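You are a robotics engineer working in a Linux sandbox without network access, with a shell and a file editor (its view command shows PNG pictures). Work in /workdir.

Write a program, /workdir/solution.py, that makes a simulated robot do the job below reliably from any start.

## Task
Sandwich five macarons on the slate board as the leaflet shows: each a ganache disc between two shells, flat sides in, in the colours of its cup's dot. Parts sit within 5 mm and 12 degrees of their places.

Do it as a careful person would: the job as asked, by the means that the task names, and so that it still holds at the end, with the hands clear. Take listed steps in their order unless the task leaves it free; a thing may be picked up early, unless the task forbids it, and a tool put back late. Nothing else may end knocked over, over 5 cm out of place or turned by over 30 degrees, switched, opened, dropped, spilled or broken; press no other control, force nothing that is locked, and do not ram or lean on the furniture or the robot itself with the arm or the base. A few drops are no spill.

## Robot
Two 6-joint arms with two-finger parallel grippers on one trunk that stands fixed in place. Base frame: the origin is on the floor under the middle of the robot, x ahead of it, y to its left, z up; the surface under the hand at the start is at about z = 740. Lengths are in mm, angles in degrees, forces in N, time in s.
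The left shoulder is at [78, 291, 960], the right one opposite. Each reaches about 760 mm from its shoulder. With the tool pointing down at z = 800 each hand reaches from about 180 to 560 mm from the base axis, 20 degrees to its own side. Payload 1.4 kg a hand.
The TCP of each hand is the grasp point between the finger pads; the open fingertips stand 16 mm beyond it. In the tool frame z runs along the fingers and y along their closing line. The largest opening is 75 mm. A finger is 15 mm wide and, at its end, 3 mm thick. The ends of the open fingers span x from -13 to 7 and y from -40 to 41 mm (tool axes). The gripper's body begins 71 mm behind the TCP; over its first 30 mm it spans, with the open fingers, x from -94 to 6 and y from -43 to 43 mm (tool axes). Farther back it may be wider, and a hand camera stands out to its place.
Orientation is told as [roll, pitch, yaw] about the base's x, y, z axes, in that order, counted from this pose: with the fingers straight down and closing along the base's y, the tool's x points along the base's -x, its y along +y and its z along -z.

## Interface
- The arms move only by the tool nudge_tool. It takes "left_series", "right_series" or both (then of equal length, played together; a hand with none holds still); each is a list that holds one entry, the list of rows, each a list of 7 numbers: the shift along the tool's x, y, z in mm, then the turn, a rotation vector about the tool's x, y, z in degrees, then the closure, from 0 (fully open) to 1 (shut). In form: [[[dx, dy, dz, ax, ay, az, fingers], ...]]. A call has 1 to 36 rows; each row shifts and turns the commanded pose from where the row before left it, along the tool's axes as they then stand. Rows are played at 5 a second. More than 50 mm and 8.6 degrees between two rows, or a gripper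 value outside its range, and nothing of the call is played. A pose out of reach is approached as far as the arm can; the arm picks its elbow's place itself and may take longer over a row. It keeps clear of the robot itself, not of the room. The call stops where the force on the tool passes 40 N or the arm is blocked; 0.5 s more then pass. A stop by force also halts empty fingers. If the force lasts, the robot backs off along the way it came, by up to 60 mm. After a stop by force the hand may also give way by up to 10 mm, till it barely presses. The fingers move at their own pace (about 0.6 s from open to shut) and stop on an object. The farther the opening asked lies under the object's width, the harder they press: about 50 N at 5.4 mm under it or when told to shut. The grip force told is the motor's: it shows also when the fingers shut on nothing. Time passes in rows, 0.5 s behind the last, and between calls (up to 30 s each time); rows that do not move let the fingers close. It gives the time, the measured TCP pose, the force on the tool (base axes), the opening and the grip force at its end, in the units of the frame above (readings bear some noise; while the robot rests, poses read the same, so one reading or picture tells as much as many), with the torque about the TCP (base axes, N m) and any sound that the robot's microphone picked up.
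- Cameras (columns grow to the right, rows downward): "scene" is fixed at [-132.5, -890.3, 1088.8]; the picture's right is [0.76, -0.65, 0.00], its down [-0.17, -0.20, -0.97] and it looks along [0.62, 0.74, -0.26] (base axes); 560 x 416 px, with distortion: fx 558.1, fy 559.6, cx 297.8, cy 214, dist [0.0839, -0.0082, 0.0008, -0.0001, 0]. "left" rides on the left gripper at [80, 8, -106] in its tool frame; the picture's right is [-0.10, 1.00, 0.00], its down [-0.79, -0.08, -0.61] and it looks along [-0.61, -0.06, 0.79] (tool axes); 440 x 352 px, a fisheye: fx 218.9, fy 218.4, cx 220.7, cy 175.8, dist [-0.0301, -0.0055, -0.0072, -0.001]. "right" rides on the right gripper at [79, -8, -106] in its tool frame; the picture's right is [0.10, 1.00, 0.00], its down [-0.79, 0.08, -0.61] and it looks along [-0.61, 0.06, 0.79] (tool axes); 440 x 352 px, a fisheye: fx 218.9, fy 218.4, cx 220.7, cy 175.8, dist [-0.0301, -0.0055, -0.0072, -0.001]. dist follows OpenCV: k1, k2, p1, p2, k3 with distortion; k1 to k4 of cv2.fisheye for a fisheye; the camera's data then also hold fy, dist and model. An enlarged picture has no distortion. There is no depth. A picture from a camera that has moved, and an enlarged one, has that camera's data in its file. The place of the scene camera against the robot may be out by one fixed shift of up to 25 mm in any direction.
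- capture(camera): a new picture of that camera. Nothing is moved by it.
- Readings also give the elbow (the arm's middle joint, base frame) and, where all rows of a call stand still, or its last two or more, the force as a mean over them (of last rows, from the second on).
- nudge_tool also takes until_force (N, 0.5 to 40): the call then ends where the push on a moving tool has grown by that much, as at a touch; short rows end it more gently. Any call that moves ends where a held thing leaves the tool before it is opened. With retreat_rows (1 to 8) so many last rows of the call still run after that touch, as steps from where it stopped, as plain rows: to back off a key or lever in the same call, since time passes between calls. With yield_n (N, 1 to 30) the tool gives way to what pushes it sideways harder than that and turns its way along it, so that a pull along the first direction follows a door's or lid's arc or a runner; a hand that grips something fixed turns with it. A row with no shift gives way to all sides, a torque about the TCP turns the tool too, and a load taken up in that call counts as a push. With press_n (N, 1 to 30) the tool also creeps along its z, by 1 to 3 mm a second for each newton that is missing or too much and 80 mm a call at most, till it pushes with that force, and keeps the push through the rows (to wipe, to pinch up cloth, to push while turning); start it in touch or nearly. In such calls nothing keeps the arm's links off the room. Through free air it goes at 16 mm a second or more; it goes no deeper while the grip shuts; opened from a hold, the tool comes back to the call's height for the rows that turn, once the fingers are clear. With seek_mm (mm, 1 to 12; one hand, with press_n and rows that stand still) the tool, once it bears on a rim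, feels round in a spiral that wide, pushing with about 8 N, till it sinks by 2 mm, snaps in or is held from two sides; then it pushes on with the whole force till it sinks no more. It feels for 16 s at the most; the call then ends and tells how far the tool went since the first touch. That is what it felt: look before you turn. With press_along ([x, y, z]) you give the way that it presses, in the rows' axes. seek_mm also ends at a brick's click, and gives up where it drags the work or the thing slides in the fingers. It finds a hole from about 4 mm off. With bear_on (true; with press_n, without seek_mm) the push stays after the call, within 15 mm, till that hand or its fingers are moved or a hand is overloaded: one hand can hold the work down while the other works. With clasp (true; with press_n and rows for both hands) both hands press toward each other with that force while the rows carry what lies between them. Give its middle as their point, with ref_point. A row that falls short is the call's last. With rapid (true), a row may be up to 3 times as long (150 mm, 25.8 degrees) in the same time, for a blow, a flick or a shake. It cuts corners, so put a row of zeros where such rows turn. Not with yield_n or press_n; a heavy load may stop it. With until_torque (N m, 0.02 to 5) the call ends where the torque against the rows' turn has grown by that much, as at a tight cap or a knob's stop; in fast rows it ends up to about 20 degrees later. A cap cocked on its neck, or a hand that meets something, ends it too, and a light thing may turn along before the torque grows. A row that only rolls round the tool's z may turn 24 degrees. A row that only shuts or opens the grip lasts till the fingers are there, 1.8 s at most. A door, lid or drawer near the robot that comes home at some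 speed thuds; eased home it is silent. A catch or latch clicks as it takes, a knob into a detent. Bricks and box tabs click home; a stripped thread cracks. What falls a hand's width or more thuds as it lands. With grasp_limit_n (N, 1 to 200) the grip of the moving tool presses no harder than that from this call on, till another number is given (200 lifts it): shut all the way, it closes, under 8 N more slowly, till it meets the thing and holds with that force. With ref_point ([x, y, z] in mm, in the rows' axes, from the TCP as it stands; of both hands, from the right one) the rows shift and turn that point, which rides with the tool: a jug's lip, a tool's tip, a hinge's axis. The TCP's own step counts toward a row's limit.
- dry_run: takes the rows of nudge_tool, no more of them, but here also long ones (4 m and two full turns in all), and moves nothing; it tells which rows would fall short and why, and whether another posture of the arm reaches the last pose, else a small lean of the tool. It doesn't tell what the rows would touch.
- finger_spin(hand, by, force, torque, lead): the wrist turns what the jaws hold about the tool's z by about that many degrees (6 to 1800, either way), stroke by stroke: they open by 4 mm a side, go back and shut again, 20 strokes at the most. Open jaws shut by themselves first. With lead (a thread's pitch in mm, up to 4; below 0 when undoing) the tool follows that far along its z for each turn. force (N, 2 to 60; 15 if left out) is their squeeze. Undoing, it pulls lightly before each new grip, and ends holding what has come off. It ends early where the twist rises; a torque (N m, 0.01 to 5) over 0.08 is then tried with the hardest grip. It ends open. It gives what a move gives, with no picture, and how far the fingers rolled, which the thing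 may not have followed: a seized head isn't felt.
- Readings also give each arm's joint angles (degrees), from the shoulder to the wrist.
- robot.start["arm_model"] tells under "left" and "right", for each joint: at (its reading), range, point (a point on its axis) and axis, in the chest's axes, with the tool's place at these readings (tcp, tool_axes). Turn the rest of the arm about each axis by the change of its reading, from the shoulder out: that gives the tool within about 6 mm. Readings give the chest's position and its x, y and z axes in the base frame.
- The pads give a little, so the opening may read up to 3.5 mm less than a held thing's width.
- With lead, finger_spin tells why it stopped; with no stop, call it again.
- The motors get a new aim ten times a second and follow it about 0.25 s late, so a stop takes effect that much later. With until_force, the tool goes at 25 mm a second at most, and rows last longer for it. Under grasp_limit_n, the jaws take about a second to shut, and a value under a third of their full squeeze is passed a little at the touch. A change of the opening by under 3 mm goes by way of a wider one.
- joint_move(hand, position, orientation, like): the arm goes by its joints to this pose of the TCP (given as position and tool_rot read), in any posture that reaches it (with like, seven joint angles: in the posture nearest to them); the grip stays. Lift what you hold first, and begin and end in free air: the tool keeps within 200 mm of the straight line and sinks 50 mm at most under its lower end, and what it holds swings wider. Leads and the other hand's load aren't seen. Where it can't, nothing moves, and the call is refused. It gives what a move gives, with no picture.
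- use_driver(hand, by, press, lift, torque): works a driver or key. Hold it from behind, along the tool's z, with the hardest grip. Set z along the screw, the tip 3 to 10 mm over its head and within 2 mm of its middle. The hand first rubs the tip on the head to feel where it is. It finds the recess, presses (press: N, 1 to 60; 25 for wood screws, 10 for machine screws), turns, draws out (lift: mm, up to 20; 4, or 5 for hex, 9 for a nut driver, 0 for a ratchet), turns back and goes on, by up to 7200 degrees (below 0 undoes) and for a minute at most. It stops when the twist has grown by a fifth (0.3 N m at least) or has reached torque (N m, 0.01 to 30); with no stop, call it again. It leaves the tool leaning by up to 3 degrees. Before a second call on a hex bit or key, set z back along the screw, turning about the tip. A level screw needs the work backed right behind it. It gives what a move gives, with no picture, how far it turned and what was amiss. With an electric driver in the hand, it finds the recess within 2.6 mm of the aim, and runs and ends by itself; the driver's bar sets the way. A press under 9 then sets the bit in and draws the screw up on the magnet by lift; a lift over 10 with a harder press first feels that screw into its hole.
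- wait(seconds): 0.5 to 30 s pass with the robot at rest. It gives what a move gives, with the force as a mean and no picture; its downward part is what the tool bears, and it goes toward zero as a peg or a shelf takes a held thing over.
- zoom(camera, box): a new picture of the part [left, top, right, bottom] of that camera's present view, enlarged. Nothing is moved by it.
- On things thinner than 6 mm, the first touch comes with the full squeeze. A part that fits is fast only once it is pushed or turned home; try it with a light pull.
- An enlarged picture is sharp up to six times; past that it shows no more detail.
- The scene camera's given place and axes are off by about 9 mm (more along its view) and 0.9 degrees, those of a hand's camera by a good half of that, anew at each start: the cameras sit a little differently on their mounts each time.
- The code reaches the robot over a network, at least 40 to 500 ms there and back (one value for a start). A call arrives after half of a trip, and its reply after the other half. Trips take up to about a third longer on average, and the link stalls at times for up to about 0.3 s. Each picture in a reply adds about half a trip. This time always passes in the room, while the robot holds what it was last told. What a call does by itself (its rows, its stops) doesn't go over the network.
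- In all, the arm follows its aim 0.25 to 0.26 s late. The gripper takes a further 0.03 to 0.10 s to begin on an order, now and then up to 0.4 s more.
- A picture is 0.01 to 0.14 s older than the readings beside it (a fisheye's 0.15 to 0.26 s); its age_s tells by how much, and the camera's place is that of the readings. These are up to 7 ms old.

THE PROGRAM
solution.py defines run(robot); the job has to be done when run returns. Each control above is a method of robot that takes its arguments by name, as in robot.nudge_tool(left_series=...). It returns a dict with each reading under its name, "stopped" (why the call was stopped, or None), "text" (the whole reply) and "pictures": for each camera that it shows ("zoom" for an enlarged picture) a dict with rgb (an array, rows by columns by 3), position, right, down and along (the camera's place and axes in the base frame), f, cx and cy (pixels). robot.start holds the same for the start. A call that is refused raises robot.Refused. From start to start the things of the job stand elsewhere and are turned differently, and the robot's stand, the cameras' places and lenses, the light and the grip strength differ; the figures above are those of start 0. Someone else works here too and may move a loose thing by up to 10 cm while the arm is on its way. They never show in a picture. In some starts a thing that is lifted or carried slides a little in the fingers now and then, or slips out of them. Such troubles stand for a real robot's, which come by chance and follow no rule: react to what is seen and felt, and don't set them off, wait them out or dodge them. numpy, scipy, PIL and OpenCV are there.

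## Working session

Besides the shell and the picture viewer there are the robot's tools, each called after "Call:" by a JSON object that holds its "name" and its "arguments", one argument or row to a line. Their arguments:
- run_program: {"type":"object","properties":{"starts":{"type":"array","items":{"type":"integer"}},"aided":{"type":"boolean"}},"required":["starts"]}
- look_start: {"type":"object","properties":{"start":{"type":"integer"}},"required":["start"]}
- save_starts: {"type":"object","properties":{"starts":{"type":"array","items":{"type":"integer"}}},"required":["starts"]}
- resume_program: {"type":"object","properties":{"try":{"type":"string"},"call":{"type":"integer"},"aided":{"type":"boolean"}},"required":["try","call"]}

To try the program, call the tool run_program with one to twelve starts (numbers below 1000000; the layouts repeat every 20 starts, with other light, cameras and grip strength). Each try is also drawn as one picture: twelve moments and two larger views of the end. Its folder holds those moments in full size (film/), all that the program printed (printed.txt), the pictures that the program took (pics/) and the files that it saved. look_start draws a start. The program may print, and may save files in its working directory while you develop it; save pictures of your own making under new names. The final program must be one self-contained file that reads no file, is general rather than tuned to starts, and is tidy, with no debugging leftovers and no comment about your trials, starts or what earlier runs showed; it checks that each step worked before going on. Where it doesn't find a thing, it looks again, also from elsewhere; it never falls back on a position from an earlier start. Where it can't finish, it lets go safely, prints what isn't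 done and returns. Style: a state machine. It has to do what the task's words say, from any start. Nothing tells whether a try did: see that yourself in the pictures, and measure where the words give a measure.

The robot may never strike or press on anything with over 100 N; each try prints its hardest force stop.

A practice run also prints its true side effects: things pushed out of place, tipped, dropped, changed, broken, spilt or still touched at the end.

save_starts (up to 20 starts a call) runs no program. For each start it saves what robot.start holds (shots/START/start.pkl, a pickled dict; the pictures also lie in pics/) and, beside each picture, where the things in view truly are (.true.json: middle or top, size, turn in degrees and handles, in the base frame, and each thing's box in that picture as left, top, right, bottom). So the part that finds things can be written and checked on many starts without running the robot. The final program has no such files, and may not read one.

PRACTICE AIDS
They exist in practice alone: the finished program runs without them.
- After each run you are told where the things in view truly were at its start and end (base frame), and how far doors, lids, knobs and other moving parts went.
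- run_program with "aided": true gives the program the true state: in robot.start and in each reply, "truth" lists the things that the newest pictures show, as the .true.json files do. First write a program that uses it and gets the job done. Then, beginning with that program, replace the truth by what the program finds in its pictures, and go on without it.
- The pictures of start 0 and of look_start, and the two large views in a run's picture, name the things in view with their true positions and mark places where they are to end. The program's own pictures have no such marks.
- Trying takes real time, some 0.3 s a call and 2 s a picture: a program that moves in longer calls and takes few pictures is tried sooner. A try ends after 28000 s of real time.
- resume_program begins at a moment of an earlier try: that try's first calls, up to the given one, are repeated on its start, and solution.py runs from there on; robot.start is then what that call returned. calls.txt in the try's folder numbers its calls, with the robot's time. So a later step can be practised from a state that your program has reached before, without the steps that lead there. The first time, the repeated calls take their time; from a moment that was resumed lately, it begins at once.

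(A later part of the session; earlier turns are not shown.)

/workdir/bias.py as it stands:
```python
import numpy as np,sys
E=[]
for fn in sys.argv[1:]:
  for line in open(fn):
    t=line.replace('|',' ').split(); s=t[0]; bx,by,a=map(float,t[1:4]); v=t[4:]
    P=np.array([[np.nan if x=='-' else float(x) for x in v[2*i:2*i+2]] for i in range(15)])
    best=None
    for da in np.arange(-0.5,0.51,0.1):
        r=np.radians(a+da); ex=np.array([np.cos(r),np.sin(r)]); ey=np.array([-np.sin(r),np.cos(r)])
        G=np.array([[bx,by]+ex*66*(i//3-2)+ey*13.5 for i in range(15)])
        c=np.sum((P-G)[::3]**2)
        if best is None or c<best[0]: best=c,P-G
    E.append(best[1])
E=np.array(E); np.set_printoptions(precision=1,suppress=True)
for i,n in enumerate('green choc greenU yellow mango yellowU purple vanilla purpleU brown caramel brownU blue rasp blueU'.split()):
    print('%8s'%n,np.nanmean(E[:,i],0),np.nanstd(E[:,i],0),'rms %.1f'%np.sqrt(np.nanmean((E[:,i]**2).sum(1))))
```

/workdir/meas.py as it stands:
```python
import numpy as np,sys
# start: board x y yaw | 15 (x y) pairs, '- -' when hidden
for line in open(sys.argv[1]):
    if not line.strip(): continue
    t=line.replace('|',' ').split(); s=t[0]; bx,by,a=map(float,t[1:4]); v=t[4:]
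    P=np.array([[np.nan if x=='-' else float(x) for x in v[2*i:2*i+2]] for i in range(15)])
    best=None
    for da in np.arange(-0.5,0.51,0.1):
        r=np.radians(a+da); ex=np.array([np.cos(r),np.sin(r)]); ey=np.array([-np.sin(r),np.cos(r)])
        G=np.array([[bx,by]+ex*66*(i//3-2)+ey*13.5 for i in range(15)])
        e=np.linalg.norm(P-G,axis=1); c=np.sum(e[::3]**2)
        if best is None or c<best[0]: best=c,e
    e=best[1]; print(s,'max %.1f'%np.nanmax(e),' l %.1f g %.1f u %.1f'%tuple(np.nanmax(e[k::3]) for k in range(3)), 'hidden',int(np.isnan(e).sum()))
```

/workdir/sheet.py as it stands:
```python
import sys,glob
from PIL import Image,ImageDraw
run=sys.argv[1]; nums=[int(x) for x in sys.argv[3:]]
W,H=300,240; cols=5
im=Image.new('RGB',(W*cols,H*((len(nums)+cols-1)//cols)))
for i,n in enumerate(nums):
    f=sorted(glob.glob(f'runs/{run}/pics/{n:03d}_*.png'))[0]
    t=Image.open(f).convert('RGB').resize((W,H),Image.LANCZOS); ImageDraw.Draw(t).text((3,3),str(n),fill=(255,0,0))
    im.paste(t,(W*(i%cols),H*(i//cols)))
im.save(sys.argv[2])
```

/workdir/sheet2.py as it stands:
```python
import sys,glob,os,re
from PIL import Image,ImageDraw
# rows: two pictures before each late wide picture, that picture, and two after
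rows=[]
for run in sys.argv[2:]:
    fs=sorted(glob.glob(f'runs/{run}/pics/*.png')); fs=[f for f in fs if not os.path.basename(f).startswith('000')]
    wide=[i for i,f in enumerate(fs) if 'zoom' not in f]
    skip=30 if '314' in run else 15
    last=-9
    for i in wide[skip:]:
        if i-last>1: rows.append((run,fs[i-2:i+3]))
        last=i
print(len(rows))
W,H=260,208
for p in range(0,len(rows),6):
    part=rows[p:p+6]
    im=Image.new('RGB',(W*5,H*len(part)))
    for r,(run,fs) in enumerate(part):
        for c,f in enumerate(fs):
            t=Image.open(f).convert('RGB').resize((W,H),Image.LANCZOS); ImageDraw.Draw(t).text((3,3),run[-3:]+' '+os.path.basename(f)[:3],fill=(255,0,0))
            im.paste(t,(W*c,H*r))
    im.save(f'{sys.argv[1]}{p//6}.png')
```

Call:
{"name": "run_program", "arguments": {
  "starts": [320,321,322,324,325,326,327,328,330,331,332,333]
}}

```text
start 320: the program ran to its end; ended at 668 s after 425 calls; force stops 0; side effects: none; picture: runs/040_start320/film.png
truly, at the start (base frame, mm): slate board middle [382.0, -237.0, 749.0], turned -107.0 degrees; green shell middle [515.0, 89.0, 749.0], turned 85.0 degrees; chocolate ganache disc middle [464.0, -582.0, 748.0], turned -105.0 degrees; green shell middle [522.0, 156.0, 749.0], turned -95.0 degrees; yellow shell middle [315.0, 108.0, 749.0], turned 85.0 degrees; mango ganache disc middle [401.0, -505.0, 748.0], turned -103.0 degrees; yellow shell middle [322.0, 175.0, 749.0], turned -95.0 degrees; purple shell middle [449.0, 95.0, 749.0], turned 85.0 degrees; vanilla ganache disc middle [400.0, -564.0, 748.0], turned -105.0 degrees; purple shell middle [455.0, 163.0, 749.0], turned -95.0 degrees; brown shell middle [582.0, 82.0, 749.0], turned 85.0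 degrees; caramel ganache disc middle [546.0, -535.0, 748.0], turned -105.0 degrees; brown shell middle [588.0, 150.0, 749.0], turned -95.0 degrees; blue shell middle [382.0, 101.0, 749.0], turned 85.0 degrees; raspberry ganache disc middle [481.0, -518.0, 748.0], turned -105.0 degrees; blue shell middle [388.0, 169.0, 749.0], turned -95.0 degrees
truly, at the end (base frame, mm): slate board middle [382.0, -237.0, 749.0], turned -107.0 degrees; green shell middle [433.0, -115.0, 759.0], turned 91.0 degrees; chocolate ganache disc middle [434.0, -115.0, 768.0], turned -44.0 degrees; green shell middle [433.0, -113.0, 778.0], turned -126.0 degrees; yellow shell middle [414.0, -178.0, 759.0], turned 46.0 degrees; mango ganache disc middle [413.0, -177.0, 768.0], turned -53.0 degrees; yellow shell middle [414.0, -178.0, 778.0], turned -138.0 degrees; purple shell middle [395.0, -241.0, 759.0], turned 56.0 degrees; vanilla ganache disc middle [397.0, -240.0, 768.0], turned -57.0 degrees; purple shell middle [395.0, -242.0, 778.0], turned -161.0 degrees; brown shell middle [375.0, -304.0, 759.0], turned 69.0 degrees; caramel ganache disc middle [376.0, -305.0, 768.0], turned -79.0 degrees; brown shell middle [375.0, -304.0, 778.0], turned 168.0 degrees; blue shell middle [356.0, -368.0, 759.0], turned 20.0 degrees; raspberry ganache disc middle [356.0, -367.0, 768.0], turned -91.0 degrees; blue shell middle [357.0, -369.0, 778.0], turned -163.0 degrees

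start 321: the program ran to its end; ended at 639 s after 413 calls; force stops 0; side effects: none; picture: runs/040_start321/film.png
truly, at the start (base frame, mm): slate board middle [413.0, -183.0, 749.0], turned -91.0 degrees; green shell middle [479.0, 107.0, 749.0], turned 86.0 degrees; chocolate ganache disc middle [409.0, -584.0, 748.0], turned 179.0 degrees; green shell middle [484.0, 174.0, 749.0], turned -94.0 degrees; yellow shell middle [279.0, 121.0, 749.0], turned 86.0 degrees; mango ganache disc middle [362.0, -506.0, 748.0], turned -97.0 degrees; yellow shell middle [283.0, 189.0, 749.0], turned -94.0 degrees; purple shell middle [412.0, 111.0, 749.0], turned 86.0 degrees; vanilla ganache disc middle [353.0, -571.0, 748.0], turned -97.0 degrees; purple shell middle [417.0, 179.0, 749.0], turned -94.0 degrees; brown shell middle [546.0, 102.0, 749.0], turned 86.0 degrees; caramel ganache disc middle [494.0, -523.0, 748.0], turned -97.0 degrees; brown shell middle [551.0, 170.0, 749.0], turned -94.0 degrees; blue shell middle [345.0, 116.0, 749.0], turned 86.0 degrees; raspberry ganache disc middle [428.0, -514.0, 748.0], turned -97.0 degrees; blue shell middle [350.0, 184.0, 749.0], turned -94.0 degrees
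truly, at the end (base frame, mm): slate board middle [413.0, -183.0, 749.0], turned -91.0 degrees; green shell middle [427.0, -51.0, 759.0], turned 67.0 degrees; chocolate ganache disc middle [427.0, -51.0, 768.0], turned -109.0 degrees; green shell middle [430.0, -51.0, 778.0], turned -119.0 degrees; yellow shell middle [427.0, -117.0, 759.0], turned 49.0 degrees; mango ganache disc middle [427.0, -116.0, 768.0], turned -37.0 degrees; yellow shell middle [427.0, -116.0, 778.0], turned -133.0 degrees; purple shell middle [426.0, -184.0, 759.0], turned 57.0 degrees; vanilla ganache disc middle [428.0, -183.0, 768.0], turned -38.0 degrees; purple shell middle [427.0, -184.0, 778.0], turned -146.0 degrees; brown shell middle [426.0, -249.0, 759.0], turned 10.0 degrees; caramel ganache disc middle [425.0, -249.0, 768.0], turned -69.0 degrees; brown shell middle [424.0, -249.0, 778.0], turned -159.0 degrees; blue shell middle [425.0, -315.0, 759.0], turned 28.0 degrees; raspberry ganache disc middle [426.0, -316.0, 768.0], turned -70.0 degrees; blue shell middle [425.0, -315.0, 778.0], turned -155.0 degrees

start 322: the program ran to its end; ended at 765 s after 467 calls; force stops 0; side effects: none; picture: runs/040_start322/film.png
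truly, at the start (base frame, mm): slate board middle [472.0, -213.0, 749.0], turned -85.0 degrees; green shell middle [522.0, 90.0, 749.0], turned 81.0 degrees; chocolate ganache disc middle [479.0, -574.0, 748.0], turned -91.0 degrees; green shell middle [533.0, 158.0, 749.0], turned -99.0 degrees; yellow shell middle [324.0, 122.0, 749.0], turned 81.0 degrees; mango ganache disc middle [414.0, -507.0, 748.0], turned -91.0 degrees; yellow shell middle [334.0, 189.0, 749.0], turned -99.0 degrees; purple shell middle [456.0, 101.0, 749.0], turned 81.0 degrees; vanilla ganache disc middle [412.0, -573.0, 748.0], turned -91.0 degrees; purple shell middle [467.0, 168.0, 749.0], turned -99.0 degrees; brown shell middle [588.0, 80.0, 749.0], turned 81.0 degrees; caramel ganache disc middle [548.0, -509.0, 748.0], turned -91.0 degrees; brown shell middle [599.0, 147.0, 749.0], turned -99.0 degrees; blue shell middle [390.0, 111.0, 749.0], turned 81.0 degrees; raspberry ganache disc middle [474.0, -489.0, 748.0], turned 115.0 degrees; blue shell middle [400.0, 178.0, 749.0], turned -99.0 degrees
truly, at the end (base frame, mm): slate board middle [472.0, -213.0, 749.0], turned -85.0 degrees; green shell middle [474.0, -80.0, 759.0], turned 63.0 degrees; chocolate ganache disc middle [475.0, -79.0, 768.0], turned -30.0 degrees; green shell middle [475.0, -81.0, 778.0], turned -124.0 degrees; yellow shell middle [479.0, -146.0, 759.0], turned 43.0 degrees; mango ganache disc middle [480.0, -146.0, 768.0], turned -40.0 degrees; yellow shell middle [481.0, -146.0, 778.0], turned -140.0 degrees; purple shell middle [485.0, -211.0, 759.0], turned 79.0 degrees; vanilla ganache disc middle [487.0, -211.0, 768.0], turned -42.0 degrees; purple shell middle [487.0, -212.0, 778.0], turned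 -150.0 degrees; brown shell middle [491.0, -277.0, 759.0], turned 55.0 degrees; caramel ganache disc middle [490.0, -277.0, 768.0], turned -65.0 degrees; brown shell middle [493.0, -278.0, 778.0], turned -172.0 degrees; blue shell middle [496.0, -343.0, 759.0], turned 24.0 degrees; raspberry ganache disc middle [497.0, -344.0, 768.0], turned 163.0 degrees; blue shell middle [496.0, -343.0, 778.0], turned 178.0 degrees

start 324: the program ran to its end; ended at 616 s after 413 calls; force stops 0; side effects: none; picture: runs/040_start324/film.png
truly, at the start (base frame, mm): slate board middle [378.0, -137.0, 749.0], turned -83.0 degrees; green shell middle [494.0, 131.0, 749.0], turned 90.0 degrees; chocolate ganache disc middle [405.0, -545.0, 748.0], turned -82.0 degrees; green shell middle [492.0, 216.0, 749.0], turned 25.0 degrees; yellow shell middle [293.0, 132.0, 749.0], turned 90.0 degrees; mango ganache disc middle [329.0, -489.0, 748.0], turned -82.0 degrees; yellow shell middle [293.0, 200.0, 749.0], turned -90.0 degrees; purple shell middle [427.0, 132.0, 749.0], turned 90.0 degrees; vanilla ganache disc middle [338.0, -554.0, 748.0], turned -82.0 degrees; purple shell middle [427.0, 200.0, 749.0], turned -90.0 degrees; brown shell middle [561.0, 131.0, 749.0], turned 90.0 degrees; caramel ganache disc middle [462.0, -470.0, 748.0], turned -82.0 degrees; brown shell middle [561.0, 199.0, 749.0], turned -90.0 degrees; blue shell middle [360.0, 132.0, 749.0], turned 90.0 degrees; raspberry ganache disc middle [395.0, -480.0, 748.0], turned -82.0 degrees; blue shell middle [360.0, 200.0, 749.0], turned -90.0 degrees
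truly, at the end (base frame, mm): slate board middle [379.0, -137.0, 749.0], turned -83.0 degrees; green shell middle [375.0, -4.0, 759.0], turned 96.0 degrees; chocolate ganache disc middle [375.0, -4.0, 768.0], turned -3.0 degrees; green shell middle [375.0, -6.0, 778.0], turned 37.0 degrees; yellow shell middle [383.0, -70.0, 759.0], turned 63.0 degrees; mango ganache disc middle [384.0, -70.0, 768.0], turned -11.0 degrees; yellow shell middle [382.0, -71.0, 778.0], turned -100.0 degrees; purple shell middle [392.0, -136.0, 759.0], turned 61.0 degrees; vanilla ganache disc middle [392.0, -135.0, 768.0], turned -13.0 degrees; purple shell middle [391.0, -135.0, 778.0], turned -127.0 degrees; brown shell middle [400.0, -201.0, 759.0], turned 26.0 degrees; caramel ganache disc middle [399.0, -202.0, 768.0], turned -42.0 degrees; brown shell middle [399.0, -202.0, 778.0], turned -163.0 degrees; blue shell middle [409.0, -266.0, 759.0], turned 40.0 degrees; raspberry ganache disc middle [410.0, -267.0, 768.0], turned -48.0 degrees; blue shell middle [407.0, -267.0, 778.0], turned -144.0 degrees

start 325: the program ran to its end; ended at 594 s after 390 calls; force stops 0; side effects: none; picture: runs/040_start325/film.png
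truly, at the start (base frame, mm): slate board middle [342.0, -207.0, 749.0], turned -91.0 degrees; green shell middle [483.0, 93.0, 749.0], turned 89.0 degrees; chocolate ganache disc middle [357.0, -599.0, 748.0], turned -84.0 degrees; green shell middle [484.0, 161.0, 749.0], turned -91.0 degrees; yellow shell middle [282.0, 98.0, 749.0], turned 89.0 degrees; mango ganache disc middle [283.0, -541.0, 748.0], turned -84.0 degrees; yellow shell middle [284.0, 166.0, 749.0], turned -91.0 degrees; purple shell middle [416.0, 95.0, 749.0], turned 89.0 degrees; vanilla ganache disc middle [290.0, -606.0, 748.0], turned -84.0 degrees; purple shell middle [417.0, 163.0, 749.0], turned -91.0 degrees; brown shell middle [550.0, 92.0, 749.0], turned 89.0 degrees; caramel ganache disc middle [432.0, -507.0, 748.0], turned -20.0 degrees; brown shell middle [551.0, 160.0, 749.0], turned -91.0 degrees; blue shell middle [349.0, 96.0, 749.0], turned 89.0 degrees; raspberry ganache disc middle [350.0, -533.0, 748.0], turned -84.0 degrees; blue shell middle [350.0, 164.0, 749.0], turned -91.0 degrees
truly, at the end (base frame, mm): slate board middle [342.0, -207.0, 749.0], turned -91.0 degrees; green shell middle [357.0, -75.0, 759.0], turned 32.0 degrees; chocolate ganache disc middle [356.0, -74.0, 768.0], turned 0.0 degrees; green shell middle [357.0, -75.0, 778.0], turned -125.0 degrees; yellow shell middle [356.0, -142.0, 759.0], turned 55.0 degrees; mango ganache disc middle [356.0, -141.0, 768.0], turned 8.0 degrees; yellow shell middle [356.0, -141.0, 778.0], turned -128.0 degrees; purple shell middle [355.0, -207.0, 759.0], turned 59.0 degrees; vanilla ganache disc middle [358.0, -207.0, 768.0], turned -13.0 degrees; purple shell middle [354.0, -209.0, 778.0], turned -126.0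 degrees; brown shell middle [354.0, -273.0, 759.0], turned 23.0 degrees; caramel ganache disc middle [354.0, -273.0, 768.0], turned 16.0 degrees; brown shell middle [354.0, -273.0, 778.0], turned -163.0 degrees; blue shell middle [353.0, -340.0, 759.0], turned 26.0 degrees; raspberry ganache disc middle [352.0, -339.0, 768.0], turned -52.0 degrees; blue shell middle [352.0, -339.0, 778.0], turned -129.0 degrees

start 326: the program ran to its end; ended at 605 s after 427 calls; force stops 0; side effects: none; picture: runs/040_start326/film.png
truly, at the start (base frame, mm): slate board middle [322.0, -170.0, 749.0], turned 106.0 degrees; green shell middle [547.0, 89.0, 749.0], turned 94.0 degrees; chocolate ganache disc middle [421.0, -598.0, 748.0], turned -91.0 degrees; green shell middle [543.0, 156.0, 749.0], turned -86.0 degrees; yellow shell middle [347.0, 75.0, 749.0], turned 94.0 degrees; mango ganache disc middle [356.0, -530.0, 748.0], turned -91.0 degrees; yellow shell middle [342.0, 143.0, 749.0], turned -86.0 degrees; purple shell middle [481.0, 84.0, 749.0], turned 94.0 degrees; vanilla ganache disc middle [354.0, -596.0, 748.0], turned -91.0 degrees; purple shell middle [476.0, 152.0, 749.0], turned -86.0 degrees; brown shell middle [614.0, 93.0, 749.0], turned 94.0 degrees; caramel ganache disc middle [486.0, -523.0, 748.0], turned 11.0 degrees; brown shell middle [610.0, 161.0, 749.0], turned -86.0 degrees; blue shell middle [414.0, 80.0, 749.0], turned 94.0 degrees; raspberry ganache disc middle [429.0, -523.0, 748.0], turned 90.0 degrees; blue shell middle [409.0, 147.0, 749.0], turned -86.0 degrees
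truly, at the end (base frame, mm): slate board middle [323.0, -170.0, 749.0], turned 106.0 degrees; green shell middle [347.0, -300.0, 759.0], turned 22.0 degrees; chocolate ganache disc middle [348.0, -301.0, 768.0], turned -54.0 degrees; green shell middle [347.0, -300.0, 778.0], turned -151.0 degrees; yellow shell middle [329.0, -236.0, 759.0], turned 69.0 degrees; mango ganache disc middle [328.0, -237.0, 768.0], turned -38.0 degrees; yellow shell middle [331.0, -237.0, 778.0], turned -130.0 degrees; purple shell middle [310.0, -173.0, 759.0], turned 88.0 degrees; vanilla ganache disc middle [311.0, -174.0, 768.0], turned -1.0 degrees; purple shell middle [310.0, -174.0, 778.0], turned -130.0 degrees; brown shell middle [292.0, -110.0, 759.0], turned 118.0 degrees; caramel ganache disc middle [292.0, -111.0, 768.0], turned 112.0 degrees; brown shell middle [291.0, -109.0, 778.0], turned -150.0 degrees; blue shell middle [273.0, -46.0, 759.0], turned 51.0 degrees; raspberry ganache disc middle [273.0, -46.0, 768.0], turned -170.0 degrees; blue shell middle [274.0, -47.0, 778.0], turned -138.0 degrees

start 327: the program ran to its end; ended at 604 s after 402 calls; force stops 0; side effects: none; picture: runs/040_start327/film.png
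truly, at the start (base frame, mm): slate board middle [418.0, -240.0, 749.0], turned -82.0 degrees; green shell middle [519.0, 92.0, 749.0], turned 92.0 degrees; chocolate ganache disc middle [468.0, -567.0, 748.0], turned -78.0 degrees; green shell middle [516.0, 160.0, 749.0], turned -88.0 degrees; yellow shell middle [318.0, 84.0, 749.0], turned 92.0 degrees; mango ganache disc middle [389.0, -516.0, 748.0], turned -78.0 degrees; yellow shell middle [315.0, 152.0, 749.0], turned -88.0 degrees; purple shell middle [452.0, 90.0, 749.0], turned 92.0 degrees; vanilla ganache disc middle [403.0, -580.0, 748.0], turned -78.0 degrees; purple shell middle [449.0, 158.0, 749.0], turned -88.0 degrees; brown shell middle [586.0, 95.0, 749.0], turned 92.0 degrees; caramel ganache disc middle [521.0, -488.0, 748.0], turned -78.0 degrees; brown shell middle [583.0, 163.0, 749.0], turned -88.0 degrees; blue shell middle [385.0, 87.0, 749.0], turned 92.0 degrees; raspberry ganache disc middle [455.0, -502.0, 748.0], turned -78.0 degrees; blue shell middle [382.0, 155.0, 749.0], turned -88.0 degrees
truly, at the end (base frame, mm): slate board middle [418.0, -240.0, 749.0], turned -82.0 degrees; green shell middle [413.0, -107.0, 759.0], turned 97.0 degrees; chocolate ganache disc middle [412.0, -106.0, 768.0], turned -18.0 degrees; green shell middle [413.0, -108.0, 778.0], turned -121.0 degrees; yellow shell middle [422.0, -172.0, 759.0], turned 56.0 degrees; mango ganache disc middle [423.0, -173.0, 768.0], turned -27.0 degrees; yellow shell middle [423.0, -172.0, 778.0], turned -129.0 degrees; purple shell middle [431.0, -238.0, 759.0], turned 58.0 degrees; purple shell middle [432.0, -239.0, 778.0], turned -154.0 degrees; brown shell middle [440.0, -304.0, 759.0], turned 4.0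 degrees; caramel ganache disc middle [441.0, -303.0, 768.0], turned -57.0 degrees; brown shell middle [443.0, -302.0, 778.0], turned 177.0 degrees; blue shell middle [450.0, -369.0, 759.0], turned 33.0 degrees; raspberry ganache disc middle [450.0, -370.0, 768.0], turned -62.0 degrees; blue shell middle [450.0, -370.0, 778.0], turned -151.0 degrees; ganache tray middle [462.0, -534.0, 744.0], turned -78.0 degrees

start 328: the program ran to its end; ended at 772 s after 477 calls; force stops 0; side effects: none; picture: runs/040_start328/film.png
truly, at the start (base frame, mm): slate board middle [312.0, -147.0, 749.0], turned -71.0 degrees; green shell middle [467.0, 145.0, 749.0], turned 83.0 degrees; chocolate ganache disc middle [297.0, -542.0, 748.0], turned -90.0 degrees; green shell middle [476.0, 212.0, 749.0], turned -97.0 degrees; yellow shell middle [268.0, 170.0, 749.0], turned 83.0 degrees; mango ganache disc middle [228.0, -490.0, 748.0], turned -94.0 degrees; yellow shell middle [276.0, 237.0, 749.0], turned -97.0 degrees; purple shell middle [401.0, 153.0, 749.0], turned 83.0 degrees; vanilla ganache disc middle [230.0, -542.0, 748.0], turned -90.0 degrees; purple shell middle [409.0, 220.0, 749.0], turned -97.0 degrees; brown shell middle [534.0, 136.0, 749.0], turned 83.0 degrees; caramel ganache disc middle [364.0, -476.0, 748.0], turned -90.0 degrees; brown shell middle [542.0, 204.0, 749.0], turned -97.0 degrees; blue shell middle [334.0, 161.0, 749.0], turned 83.0 degrees; raspberry ganache disc middle [297.0, -476.0, 748.0], turned -90.0 degrees; blue shell middle [343.0, 229.0, 749.0], turned -97.0 degrees
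truly, at the end (base frame, mm): slate board middle [312.0, -147.0, 749.0], turned -71.0 degrees; green shell middle [283.0, -18.0, 759.0], turned 19.0 degrees; chocolate ganache disc middle [283.0, -17.0, 768.0], turned 6.0 degrees; green shell middle [285.0, -19.0, 778.0], turned -140.0 degrees; yellow shell middle [303.0, -80.0, 759.0], turned 59.0 degrees; mango ganache disc middle [305.0, -80.0, 768.0], turned 54.0 degrees; yellow shell middle [304.0, -81.0, 778.0], turned -107.0 degrees; purple shell middle [324.0, -143.0, 759.0], turned 47.0 degrees; vanilla ganache disc middle [325.0, -141.0, 768.0], turned 24.0 degrees; purple shell middle [324.0, -143.0, 778.0], turned -143.0 degrees; brown shell middle [345.0, -206.0, 759.0], turned 20.0 degrees; caramel ganache disc middle [346.0, -203.0, 768.0], turned -41.0 degrees; brown shell middle [346.0, -207.0, 778.0], turned -164.0 degrees; blue shell middle [367.0, -268.0, 759.0], turned 30.0 degrees; raspberry ganache disc middle [366.0, -268.0, 768.0], turned -49.0 degrees; blue shell middle [365.0, -271.0, 778.0], turned -162.0 degrees

start 330: the program ran to its end; ended at 883 s after 455 calls; force stops 0; side effects: none; picture: runs/040_start330/film.png
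truly, at the start (base frame, mm): slate board middle [415.0, -121.0, 749.0], turned -94.0 degrees; green shell middle [524.0, 194.0, 749.0], turned 81.0 degrees; chocolate ganache disc middle [400.0, -490.0, 748.0], turned -83.0 degrees; green shell middle [535.0, 261.0, 749.0], turned -99.0 degrees; yellow shell middle [326.0, 225.0, 749.0], turned 81.0 degrees; mango ganache disc middle [326.0, -432.0, 748.0], turned -83.0 degrees; yellow shell middle [336.0, 293.0, 749.0], turned -99.0 degrees; purple shell middle [458.0, 204.0, 749.0], turned 81.0 degrees; vanilla ganache disc middle [334.0, -498.0, 748.0], turned -83.0 degrees; purple shell middle [469.0, 271.0, 749.0], turned -99.0 degrees; brown shell middle [590.0, 183.0, 749.0], turned 81.0 degrees; caramel ganache disc middle [459.0, -416.0, 748.0], turned -83.0 degrees; brown shell middle [601.0, 250.0, 749.0], turned -99.0 degrees; blue shell middle [392.0, 215.0, 749.0], turned 81.0 degrees; raspberry ganache disc middle [393.0, -424.0, 748.0], turned -83.0 degrees; blue shell middle [403.0, 282.0, 749.0], turned -99.0 degrees
truly, at the end (base frame, mm): slate board middle [415.0, -121.0, 749.0], turned -94.0 degrees; green shell middle [438.0, 10.0, 759.0], turned 26.0 degrees; chocolate ganache disc middle [439.0, 12.0, 768.0], turned -16.0 degrees; green shell middle [438.0, 9.0, 778.0], turned -132.0 degrees; yellow shell middle [433.0, -56.0, 759.0], turned 53.0 degrees; mango ganache disc middle [434.0, -56.0, 768.0], turned -22.0 degrees; yellow shell middle [434.0, -56.0, 778.0], turned -142.0 degrees; purple shell middle [428.0, -122.0, 759.0], turned 45.0 degrees; vanilla ganache disc middle [430.0, -122.0, 768.0], turned -21.0 degrees; purple shell middle [426.0, -122.0, 778.0], turned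 -152.0 degrees; brown shell middle [424.0, -188.0, 759.0], turned 103.0 degrees; caramel ganache disc middle [425.0, -187.0, 768.0], turned -50.0 degrees; brown shell middle [423.0, -189.0, 778.0], turned 157.0 degrees; blue shell middle [419.0, -254.0, 759.0], turned -7.0 degrees; raspberry ganache disc middle [419.0, -253.0, 768.0], turned -54.0 degrees; blue shell middle [419.0, -254.0, 778.0], turned 161.0 degrees

start 331: the program ran to its end; ended at 899 s after 494 calls; force stops 0; side effects: none; picture: runs/040_start331/film.png
truly, at the start (base frame, mm): slate board middle [387.0, -198.0, 749.0], turned -78.0 degrees; green shell middle [478.0, 139.0, 749.0], turned 81.0 degrees; chocolate ganache disc middle [468.0, -533.0, 748.0], turned -84.0 degrees; green shell middle [488.0, 207.0, 749.0], turned -99.0 degrees; yellow shell middle [279.0, 171.0, 749.0], turned 81.0 degrees; mango ganache disc middle [377.0, -467.0, 748.0], turned -111.0 degrees; yellow shell middle [275.0, 248.0, 749.0], turned 57.0 degrees; purple shell middle [412.0, 150.0, 749.0], turned 81.0 degrees; vanilla ganache disc middle [403.0, -558.0, 748.0], turned -27.0 degrees; purple shell middle [422.0, 217.0, 749.0], turned -99.0 degrees; brown shell middle [544.0, 129.0, 749.0], turned 81.0 degrees; caramel ganache disc middle [527.0, -460.0, 748.0], turned -84.0 degrees; brown shell middle [555.0, 196.0, 749.0], turned -99.0 degrees; blue shell middle [345.0, 160.0, 749.0], turned 81.0 degrees; raspberry ganache disc middle [461.0, -467.0, 748.0], turned -84.0 degrees; blue shell middle [356.0, 228.0, 749.0], turned -99.0 degrees
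truly, at the end (base frame, mm): slate board middle [387.0, -198.0, 749.0], turned -78.0 degrees; green shell middle [373.0, -66.0, 759.0], turned 53.0 degrees; chocolate ganache disc middle [372.0, -66.0, 768.0], turned -20.0 degrees; green shell middle [373.0, -66.0, 778.0], turned -136.0 degrees; yellow shell middle [386.0, -131.0, 759.0], turned 43.0 degrees; mango ganache disc middle [387.0, -131.0, 768.0], turned -58.0 degrees; yellow shell middle [385.0, -131.0, 778.0], turned 49.0 degrees; purple shell middle [400.0, -196.0, 759.0], turned 47.0 degrees; vanilla ganache disc middle [402.0, -195.0, 768.0], turned 41.0 degrees; purple shell middle [400.0, -197.0, 778.0], turned -152.0 degrees; brown shell middle [414.0, -260.0, 759.0], turned -4.0 degrees; caramel ganache disc middle [413.0, -259.0, 768.0], turned -59.0 degrees; brown shell middle [413.0, -261.0, 778.0], turned -162.0 degrees; blue shell middle [426.0, -325.0, 759.0], turned 20.0 degrees; raspberry ganache disc middle [426.0, -325.0, 768.0], turned -66.0 degrees; blue shell middle [426.0, -325.0, 778.0], turned -171.0 degrees

start 332: the program ran to its end; ended at 654 s after 436 calls; force stops 0; side effects: none; picture: runs/040_start332/film.png
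truly, at the start (base frame, mm): slate board middle [367.0, -222.0, 749.0], turned -87.0 degrees; green shell middle [434.0, 97.0, 749.0], turned 91.0 degrees; chocolate ganache disc middle [428.0, -575.0, 748.0], turned -104.0 degrees; green shell middle [433.0, 164.0, 749.0], turned -89.0 degrees; yellow shell middle [234.0, 92.0, 749.0], turned 91.0 degrees; mango ganache disc middle [363.0, -485.0, 748.0], turned -136.0 degrees; yellow shell middle [232.0, 160.0, 749.0], turned -89.0 degrees; purple shell middle [367.0, 95.0, 749.0], turned 91.0 degrees; vanilla ganache disc middle [363.0, -558.0, 748.0], turned -104.0 degrees; purple shell middle [366.0, 163.0, 749.0], turned -89.0 degrees; brown shell middle [501.0, 98.0, 749.0], turned 91.0 degrees; caramel ganache disc middle [512.0, -518.0, 748.0], turned -58.0 degrees; brown shell middle [500.0, 166.0, 749.0], turned -89.0 degrees; blue shell middle [301.0, 93.0, 749.0], turned 91.0 degrees; raspberry ganache disc middle [444.0, -511.0, 748.0], turned -104.0 degrees; blue shell middle [299.0, 161.0, 749.0], turned -89.0 degrees
truly, at the end (base frame, mm): slate board middle [367.0, -222.0, 749.0], turned -87.0 degrees; green shell middle [373.0, -89.0, 759.0], turned 83.0 degrees; chocolate ganache disc middle [374.0, -88.0, 768.0], turned -32.0 degrees; green shell middle [374.0, -89.0, 778.0], turned -120.0 degrees; yellow shell middle [377.0, -155.0, 759.0], turned 94.0 degrees; mango ganache disc middle [378.0, -156.0, 768.0], turned -78.0 degrees; yellow shell middle [379.0, -155.0, 778.0], turned -95.0 degrees; purple shell middle [381.0, -221.0, 759.0], turned 50.0 degrees; vanilla ganache disc middle [380.0, -221.0, 768.0], turned -48.0 degrees; purple shell middle [382.0, -222.0, 778.0], turned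 -132.0 degrees; brown shell middle [384.0, -287.0, 759.0], turned -6.0 degrees; caramel ganache disc middle [384.0, -287.0, 768.0], turned -10.0 degrees; brown shell middle [384.0, -286.0, 778.0], turned -161.0 degrees; blue shell middle [388.0, -353.0, 759.0], turned 19.0 degrees; raspberry ganache disc middle [387.0, -353.0, 768.0], turned -78.0 degrees; blue shell middle [389.0, -353.0, 778.0], turned -163.0 degrees

start 333: the program ran to its end; ended at 827 s after 448 calls; force stops 0; side effects: none; picture: runs/040_start333/film.png
truly, at the start (base frame, mm): slate board middle [339.0, -118.0, 749.0], turned -87.0 degrees; green shell middle [418.0, 216.0, 749.0], turned 86.0 degrees; chocolate ganache disc middle [424.0, -485.0, 748.0], turned -93.0 degrees; green shell middle [422.0, 301.0, 749.0], turned 63.0 degrees; yellow shell middle [218.0, 229.0, 749.0], turned 86.0 degrees; mango ganache disc middle [361.0, -415.0, 748.0], turned -93.0 degrees; yellow shell middle [222.0, 297.0, 749.0], turned -94.0 degrees; purple shell middle [351.0, 221.0, 749.0], turned 86.0 degrees; vanilla ganache disc middle [357.0, -481.0, 748.0], turned -93.0 degrees; purple shell middle [356.0, 288.0, 749.0], turned -94.0 degrees; brown shell middle [485.0, 212.0, 749.0], turned 86.0 degrees; caramel ganache disc middle [494.0, -422.0, 748.0], turned -93.0 degrees; brown shell middle [490.0, 280.0, 749.0], turned -94.0 degrees; blue shell middle [285.0, 225.0, 749.0], turned 86.0 degrees; raspberry ganache disc middle [428.0, -419.0, 748.0], turned -93.0 degrees; blue shell middle [289.0, 293.0, 749.0], turned -94.0 degrees
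truly, at the end (base frame, mm): slate board middle [339.0, -118.0, 749.0], turned -87.0 degrees; green shell middle [346.0, 15.0, 759.0], turned 56.0 degrees; chocolate ganache disc middle [345.0, 16.0, 768.0], turned -18.0 degrees; green shell middle [345.0, 14.0, 778.0], turned -28.0 degrees; yellow shell middle [349.0, -52.0, 759.0], turned 60.0 degrees; mango ganache disc middle [350.0, -55.0, 768.0], turned -31.0 degrees; yellow shell middle [348.0, -52.0, 778.0], turned -125.0 degrees; purple shell middle [352.0, -117.0, 759.0], turned 43.0 degrees; vanilla ganache disc middle [353.0, -118.0, 768.0], turned -30.0 degrees; purple shell middle [351.0, -117.0, 778.0], turned -146.0 degrees; brown shell middle [356.0, -183.0, 759.0], turned 24.0 degrees; caramel ganache disc middle [356.0, -184.0, 768.0], turned -57.0 degrees; brown shell middle [357.0, -185.0, 778.0], turned -150.0 degrees; blue shell middle [359.0, -249.0, 759.0], turned 26.0 degrees; raspberry ganache disc middle [356.0, -250.0, 768.0], turned -66.0 degrees; blue shell middle [358.0, -251.0, 778.0], turned 117.0 degrees
```

```bash
cd /workdir && cmp solution.py old/final_4.py && echo same && cat > m040.txt <<'E'
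320 382 -237 -107 | 433 -115 434 -115 433 -113 414 -178 413 -177 414 -178 395 -241 397 -240 395 -242 375 -304 376 -305 375 -304 356 -368 356 -367 357 -369
321 413 -183 -91 | 427 -51 427 -51 430 -51 427 -117 427 -116 427 -116 426 -184 428 -183 427 -184 426 -249 425 -249 424 -249 425 -315 426 -316 425 -315
322 472 -213 -85 | 474 -80 475 -79 475 -81 479 -146 480 -146 481 -146 485 -211 487 -211 487 -212 491 -277 490 -277 493 -278 496 -343 497 -344 496 -343
324 379 -137 -83 | 375 -4 375 -4 375 -6 383 -70 384 -70 382 -71 392 -136 392 -135 391 -135 400 -201 399 -202 399 -202 409 -266 410 -267 407 -267
325 342 -207 -91 | 357 -75 356 -74 357 -75 356 -142 356 -141 356 -141 355 -207 358 -207 354 -209 354 -273 354 -273 354 -273 353 -340 352 -339 352 -339
326 323 -170 106 | 347 -300 348 -301 347 -300 329 -236 328 -237 331 -237 310 -173 311 -174 310 -174 292 -110 292 -111 291 -109 273 -46 273 -46 274 -47
327 418 -240 -82 | 413 -107 412 -106 413 -108 422 -172 423 -173 423 -172 431 -238 - - 432 -239 440 -304 441 -303 443 -302 450 -369 450 -370 450 -370
328 312 -147 -71 | 283 -18 283 -17 285 -19 303 -80 305 -80 304 -81 324 -143 325 -141 324 -143 345 -206 346 -203 346 -207 367 -268 366 -268 365 -271
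330 415 -121 -94 | 438 10 439 12 438 9 433 -56 434 -56 434 -56 428 -122 430 -122 426 -122 424 -188 425 -187 423 -189 419 -254 419 -253 419 -254
331 387 -198 -78 | 373 -66 372 -66 373 -66 386 -131 387 -131 385 -131 400 -196 402 -195 400 -197 414 -260 413 -259 413 -261 426 -325 426 -325 426 -325
332 367 -222 -87 | 373 -89 374 -88 374 -89 377 -155 378 -156 379 -155 381 -221 380 -221 382 -222 384 -287 384 -287 384 -286 388 -353 387 -353 389 -353
333 339 -118 -87 | 346 15 345 16 345 14 349 -52 350 -55 348 -52 352 -117 353 -118 351 -117 356 -183 356 -184 357 -185 359 -249 356 -250 358 -251
E
python3 meas.py m040.txt; python3 bias.py m040.txt; echo old; python3 bias.py m035.txt m036.txt m038.txt; cat runs/040_*/printed.txt | head; rm -f v/late*.png; python3 sheet2.py v/late $(ls runs | grep ^040); ls v/late*
```

```text
same
320 max 2.3  l 0.9 g 2.3 u 1.9 hidden 0
321 max 2.4  l 1.0 g 1.5 u 2.4 hidden 0
322 max 2.0  l 1.0 g 1.8 u 2.0 hidden 0
324 max 2.5  l 0.9 g 2.3 u 2.5 hidden 0
325 max 2.5  l 0.9 g 2.5 u 2.3 hidden 0
326 max 2.6  l 1.3 g 1.2 u 2.6 hidden 0
327 max 2.9  l 0.8 g 1.7 u 2.9 hidden 1
328 max 3.5  l 1.0 g 2.3 u 3.5 hidden 0
330 max 2.6  l 0.5 g 2.6 u 2.5 hidden 0
331 max 1.9  l 1.1 g 1.8 u 1.9 hidden 0
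332 max 2.2  l 0.6 g 1.7 u 2.2 hidden 0
333 max 3.7  l 0.6 g 3.7 u 2.2 hidden 0
   green [-0.2  0.2] [0.3 0.3] rms 0.5
    choc [-0.1  0.8] [1.  0.8] rms 1.5
  greenU [ 0.3 -0.2] [1.  0.9] rms 1.4
  yellow [-0.3  0.1] [0.4 0.5] rms 0.8
   mango [ 0.3 -0.2] [0.7 1.1] rms 1.4
 yellowU [ 0.2 -0. ] [1.4 0.6] rms 1.5
  purple [-0.3 -0. ] [0.3 0.5] rms 0.7
 vanilla [1.1 0.3] [0.9 0.6] rms 1.6
 purpleU [-0.3 -0.6] [1.2 0.7] rms 1.5
   brown [-0.2 -0. ] [0.4 0.4] rms 0.6
 caramel [-0.2  0.2] [0.8 0.9] rms 1.3
  brownU [-0.1 -0.3] [1.3 1.1] rms 1.7
    blue [-0.2 -0.1] [0.4 0.5] rms 0.7
    rasp [-0.5 -0.2] [1.  0.6] rms 1.3
   blueU [-0.5 -0.7] [1. 1.] rms 1.7
old
   green [-0.2  0.1] [0.6 0.4] rms 0.8
    choc [0.5 0.3] [1.4 1. ] rms 1.8
  greenU [0.1 0.1] [1. 1.] rms 1.4
  yellow [-0.2  0.1] [0.5 0.5] rms 0.7
   mango [ 0.2 -0.1] [0.9 1. ] rms 1.4
 yellowU [0.2 0.1] [1.3 0.9] rms 1.6
  purple [-0.1  0. ] [0.6 0.5] rms 0.8
 vanilla [1.7 0.5] [0.8 0.6] rms 2.1
 purpleU [-0.  -0.1] [1.3 0.8] rms 1.5
   brown [-0.2  0. ] [0.6 0.5] rms 0.8
 caramel [0.1 0.2] [1.  1.2] rms 1.5
  brownU [-0.1 -0. ] [1.1 1. ] rms 1.5
    blue [-0.2  0.2] [0.5 0.5] rms 0.7
    rasp [-0.5 -0. ] [1.2 0.7] rms 1.5
   blueU [-0.4 -0.5] [1.1 1. ] rms 1.6
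6
v/late0.png
```

View /workdir/v/late0.png

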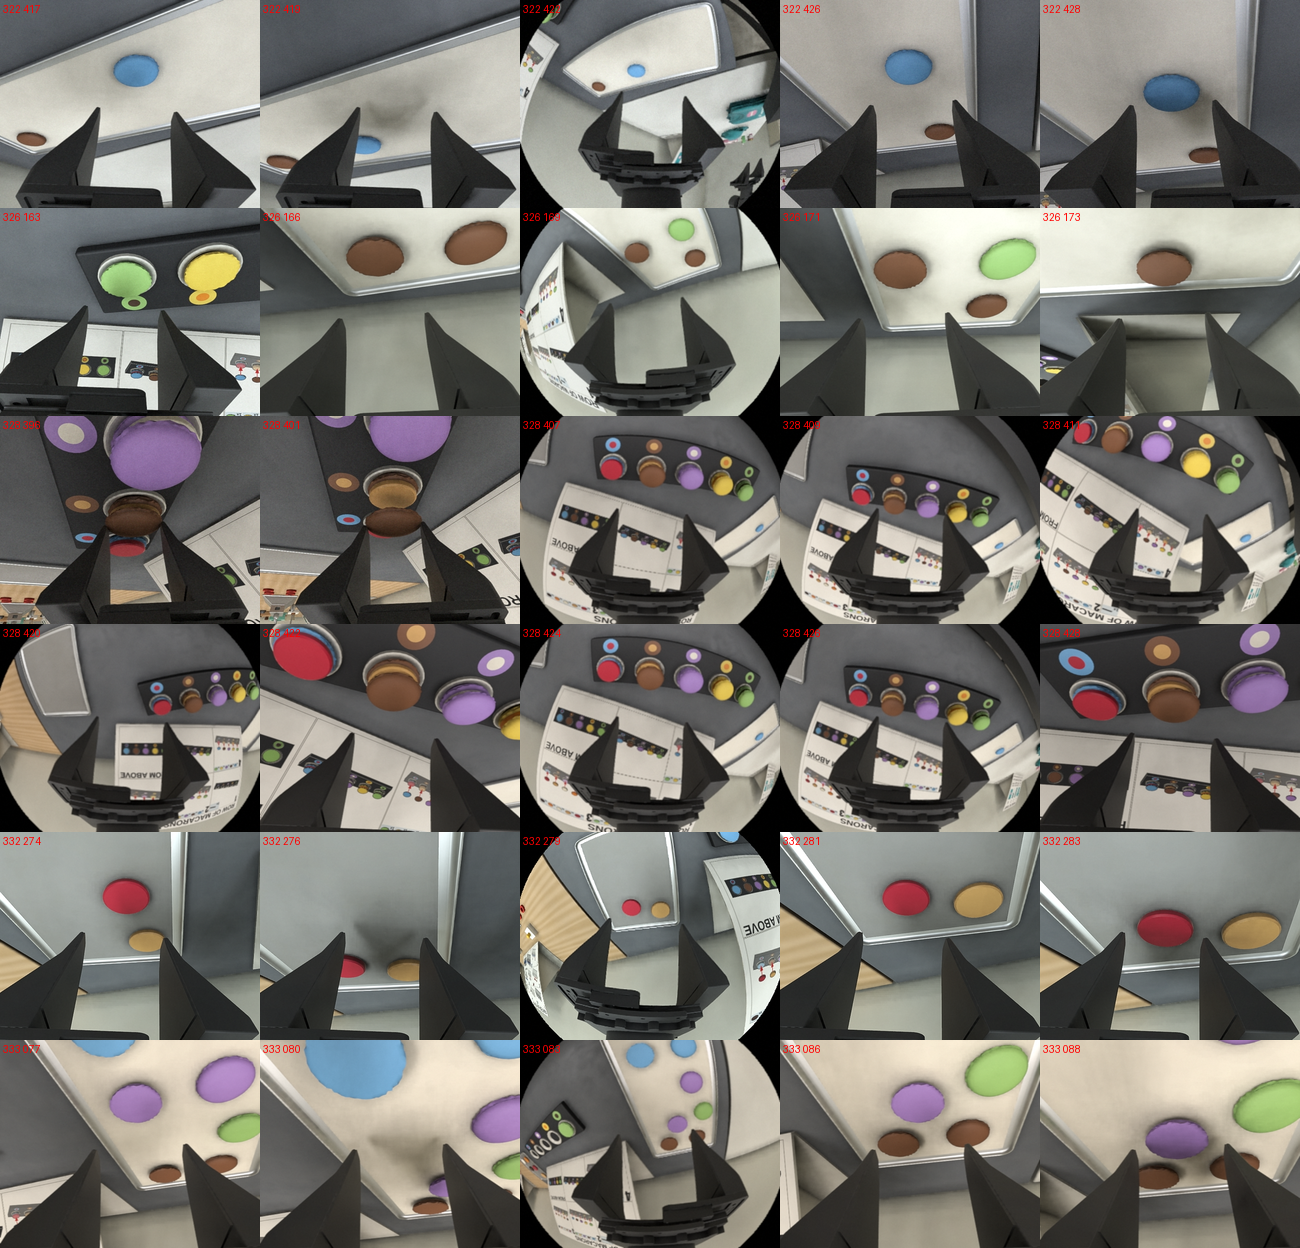

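View /workdir/runs/040_start327/film.png

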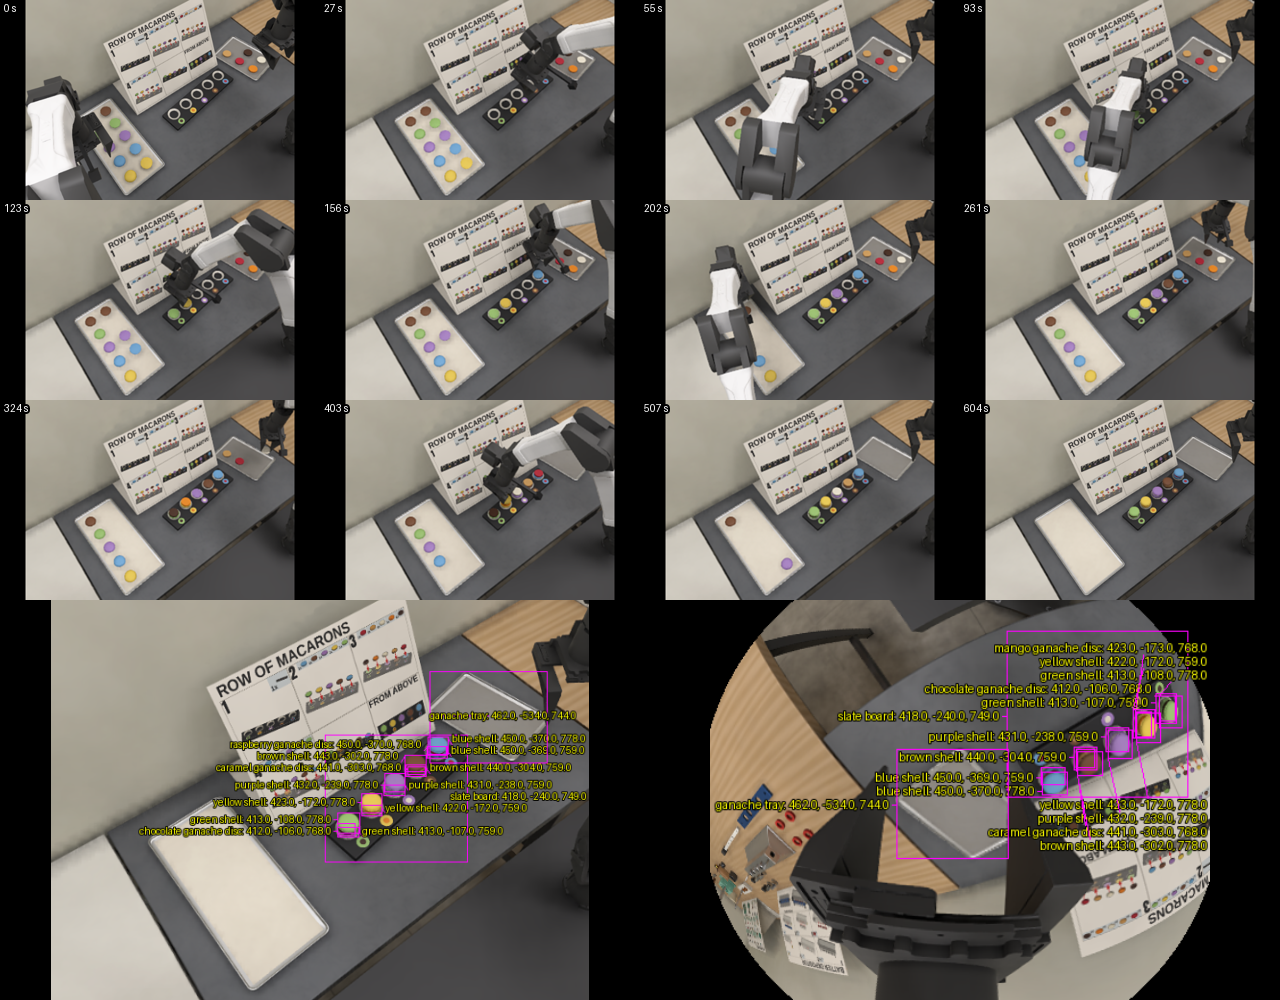

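```bash
cd /workdir && ls runs/040_start328/pics | grep png | awk -F_ '$1>=385 && $1<=460{print $1+0}' | tr '\n' ' '; python3 sheet.py 040_start328 v/s328.png $(ls runs/040_start328/pics | grep png | awk -F_ '$1>=385 && $1<=460{print $1+0}')
```

```text
390 392 396 401 407 409 411 414 416 418 420 422 424 426 428 430 432 440 442 446 449 451 453 455 
```

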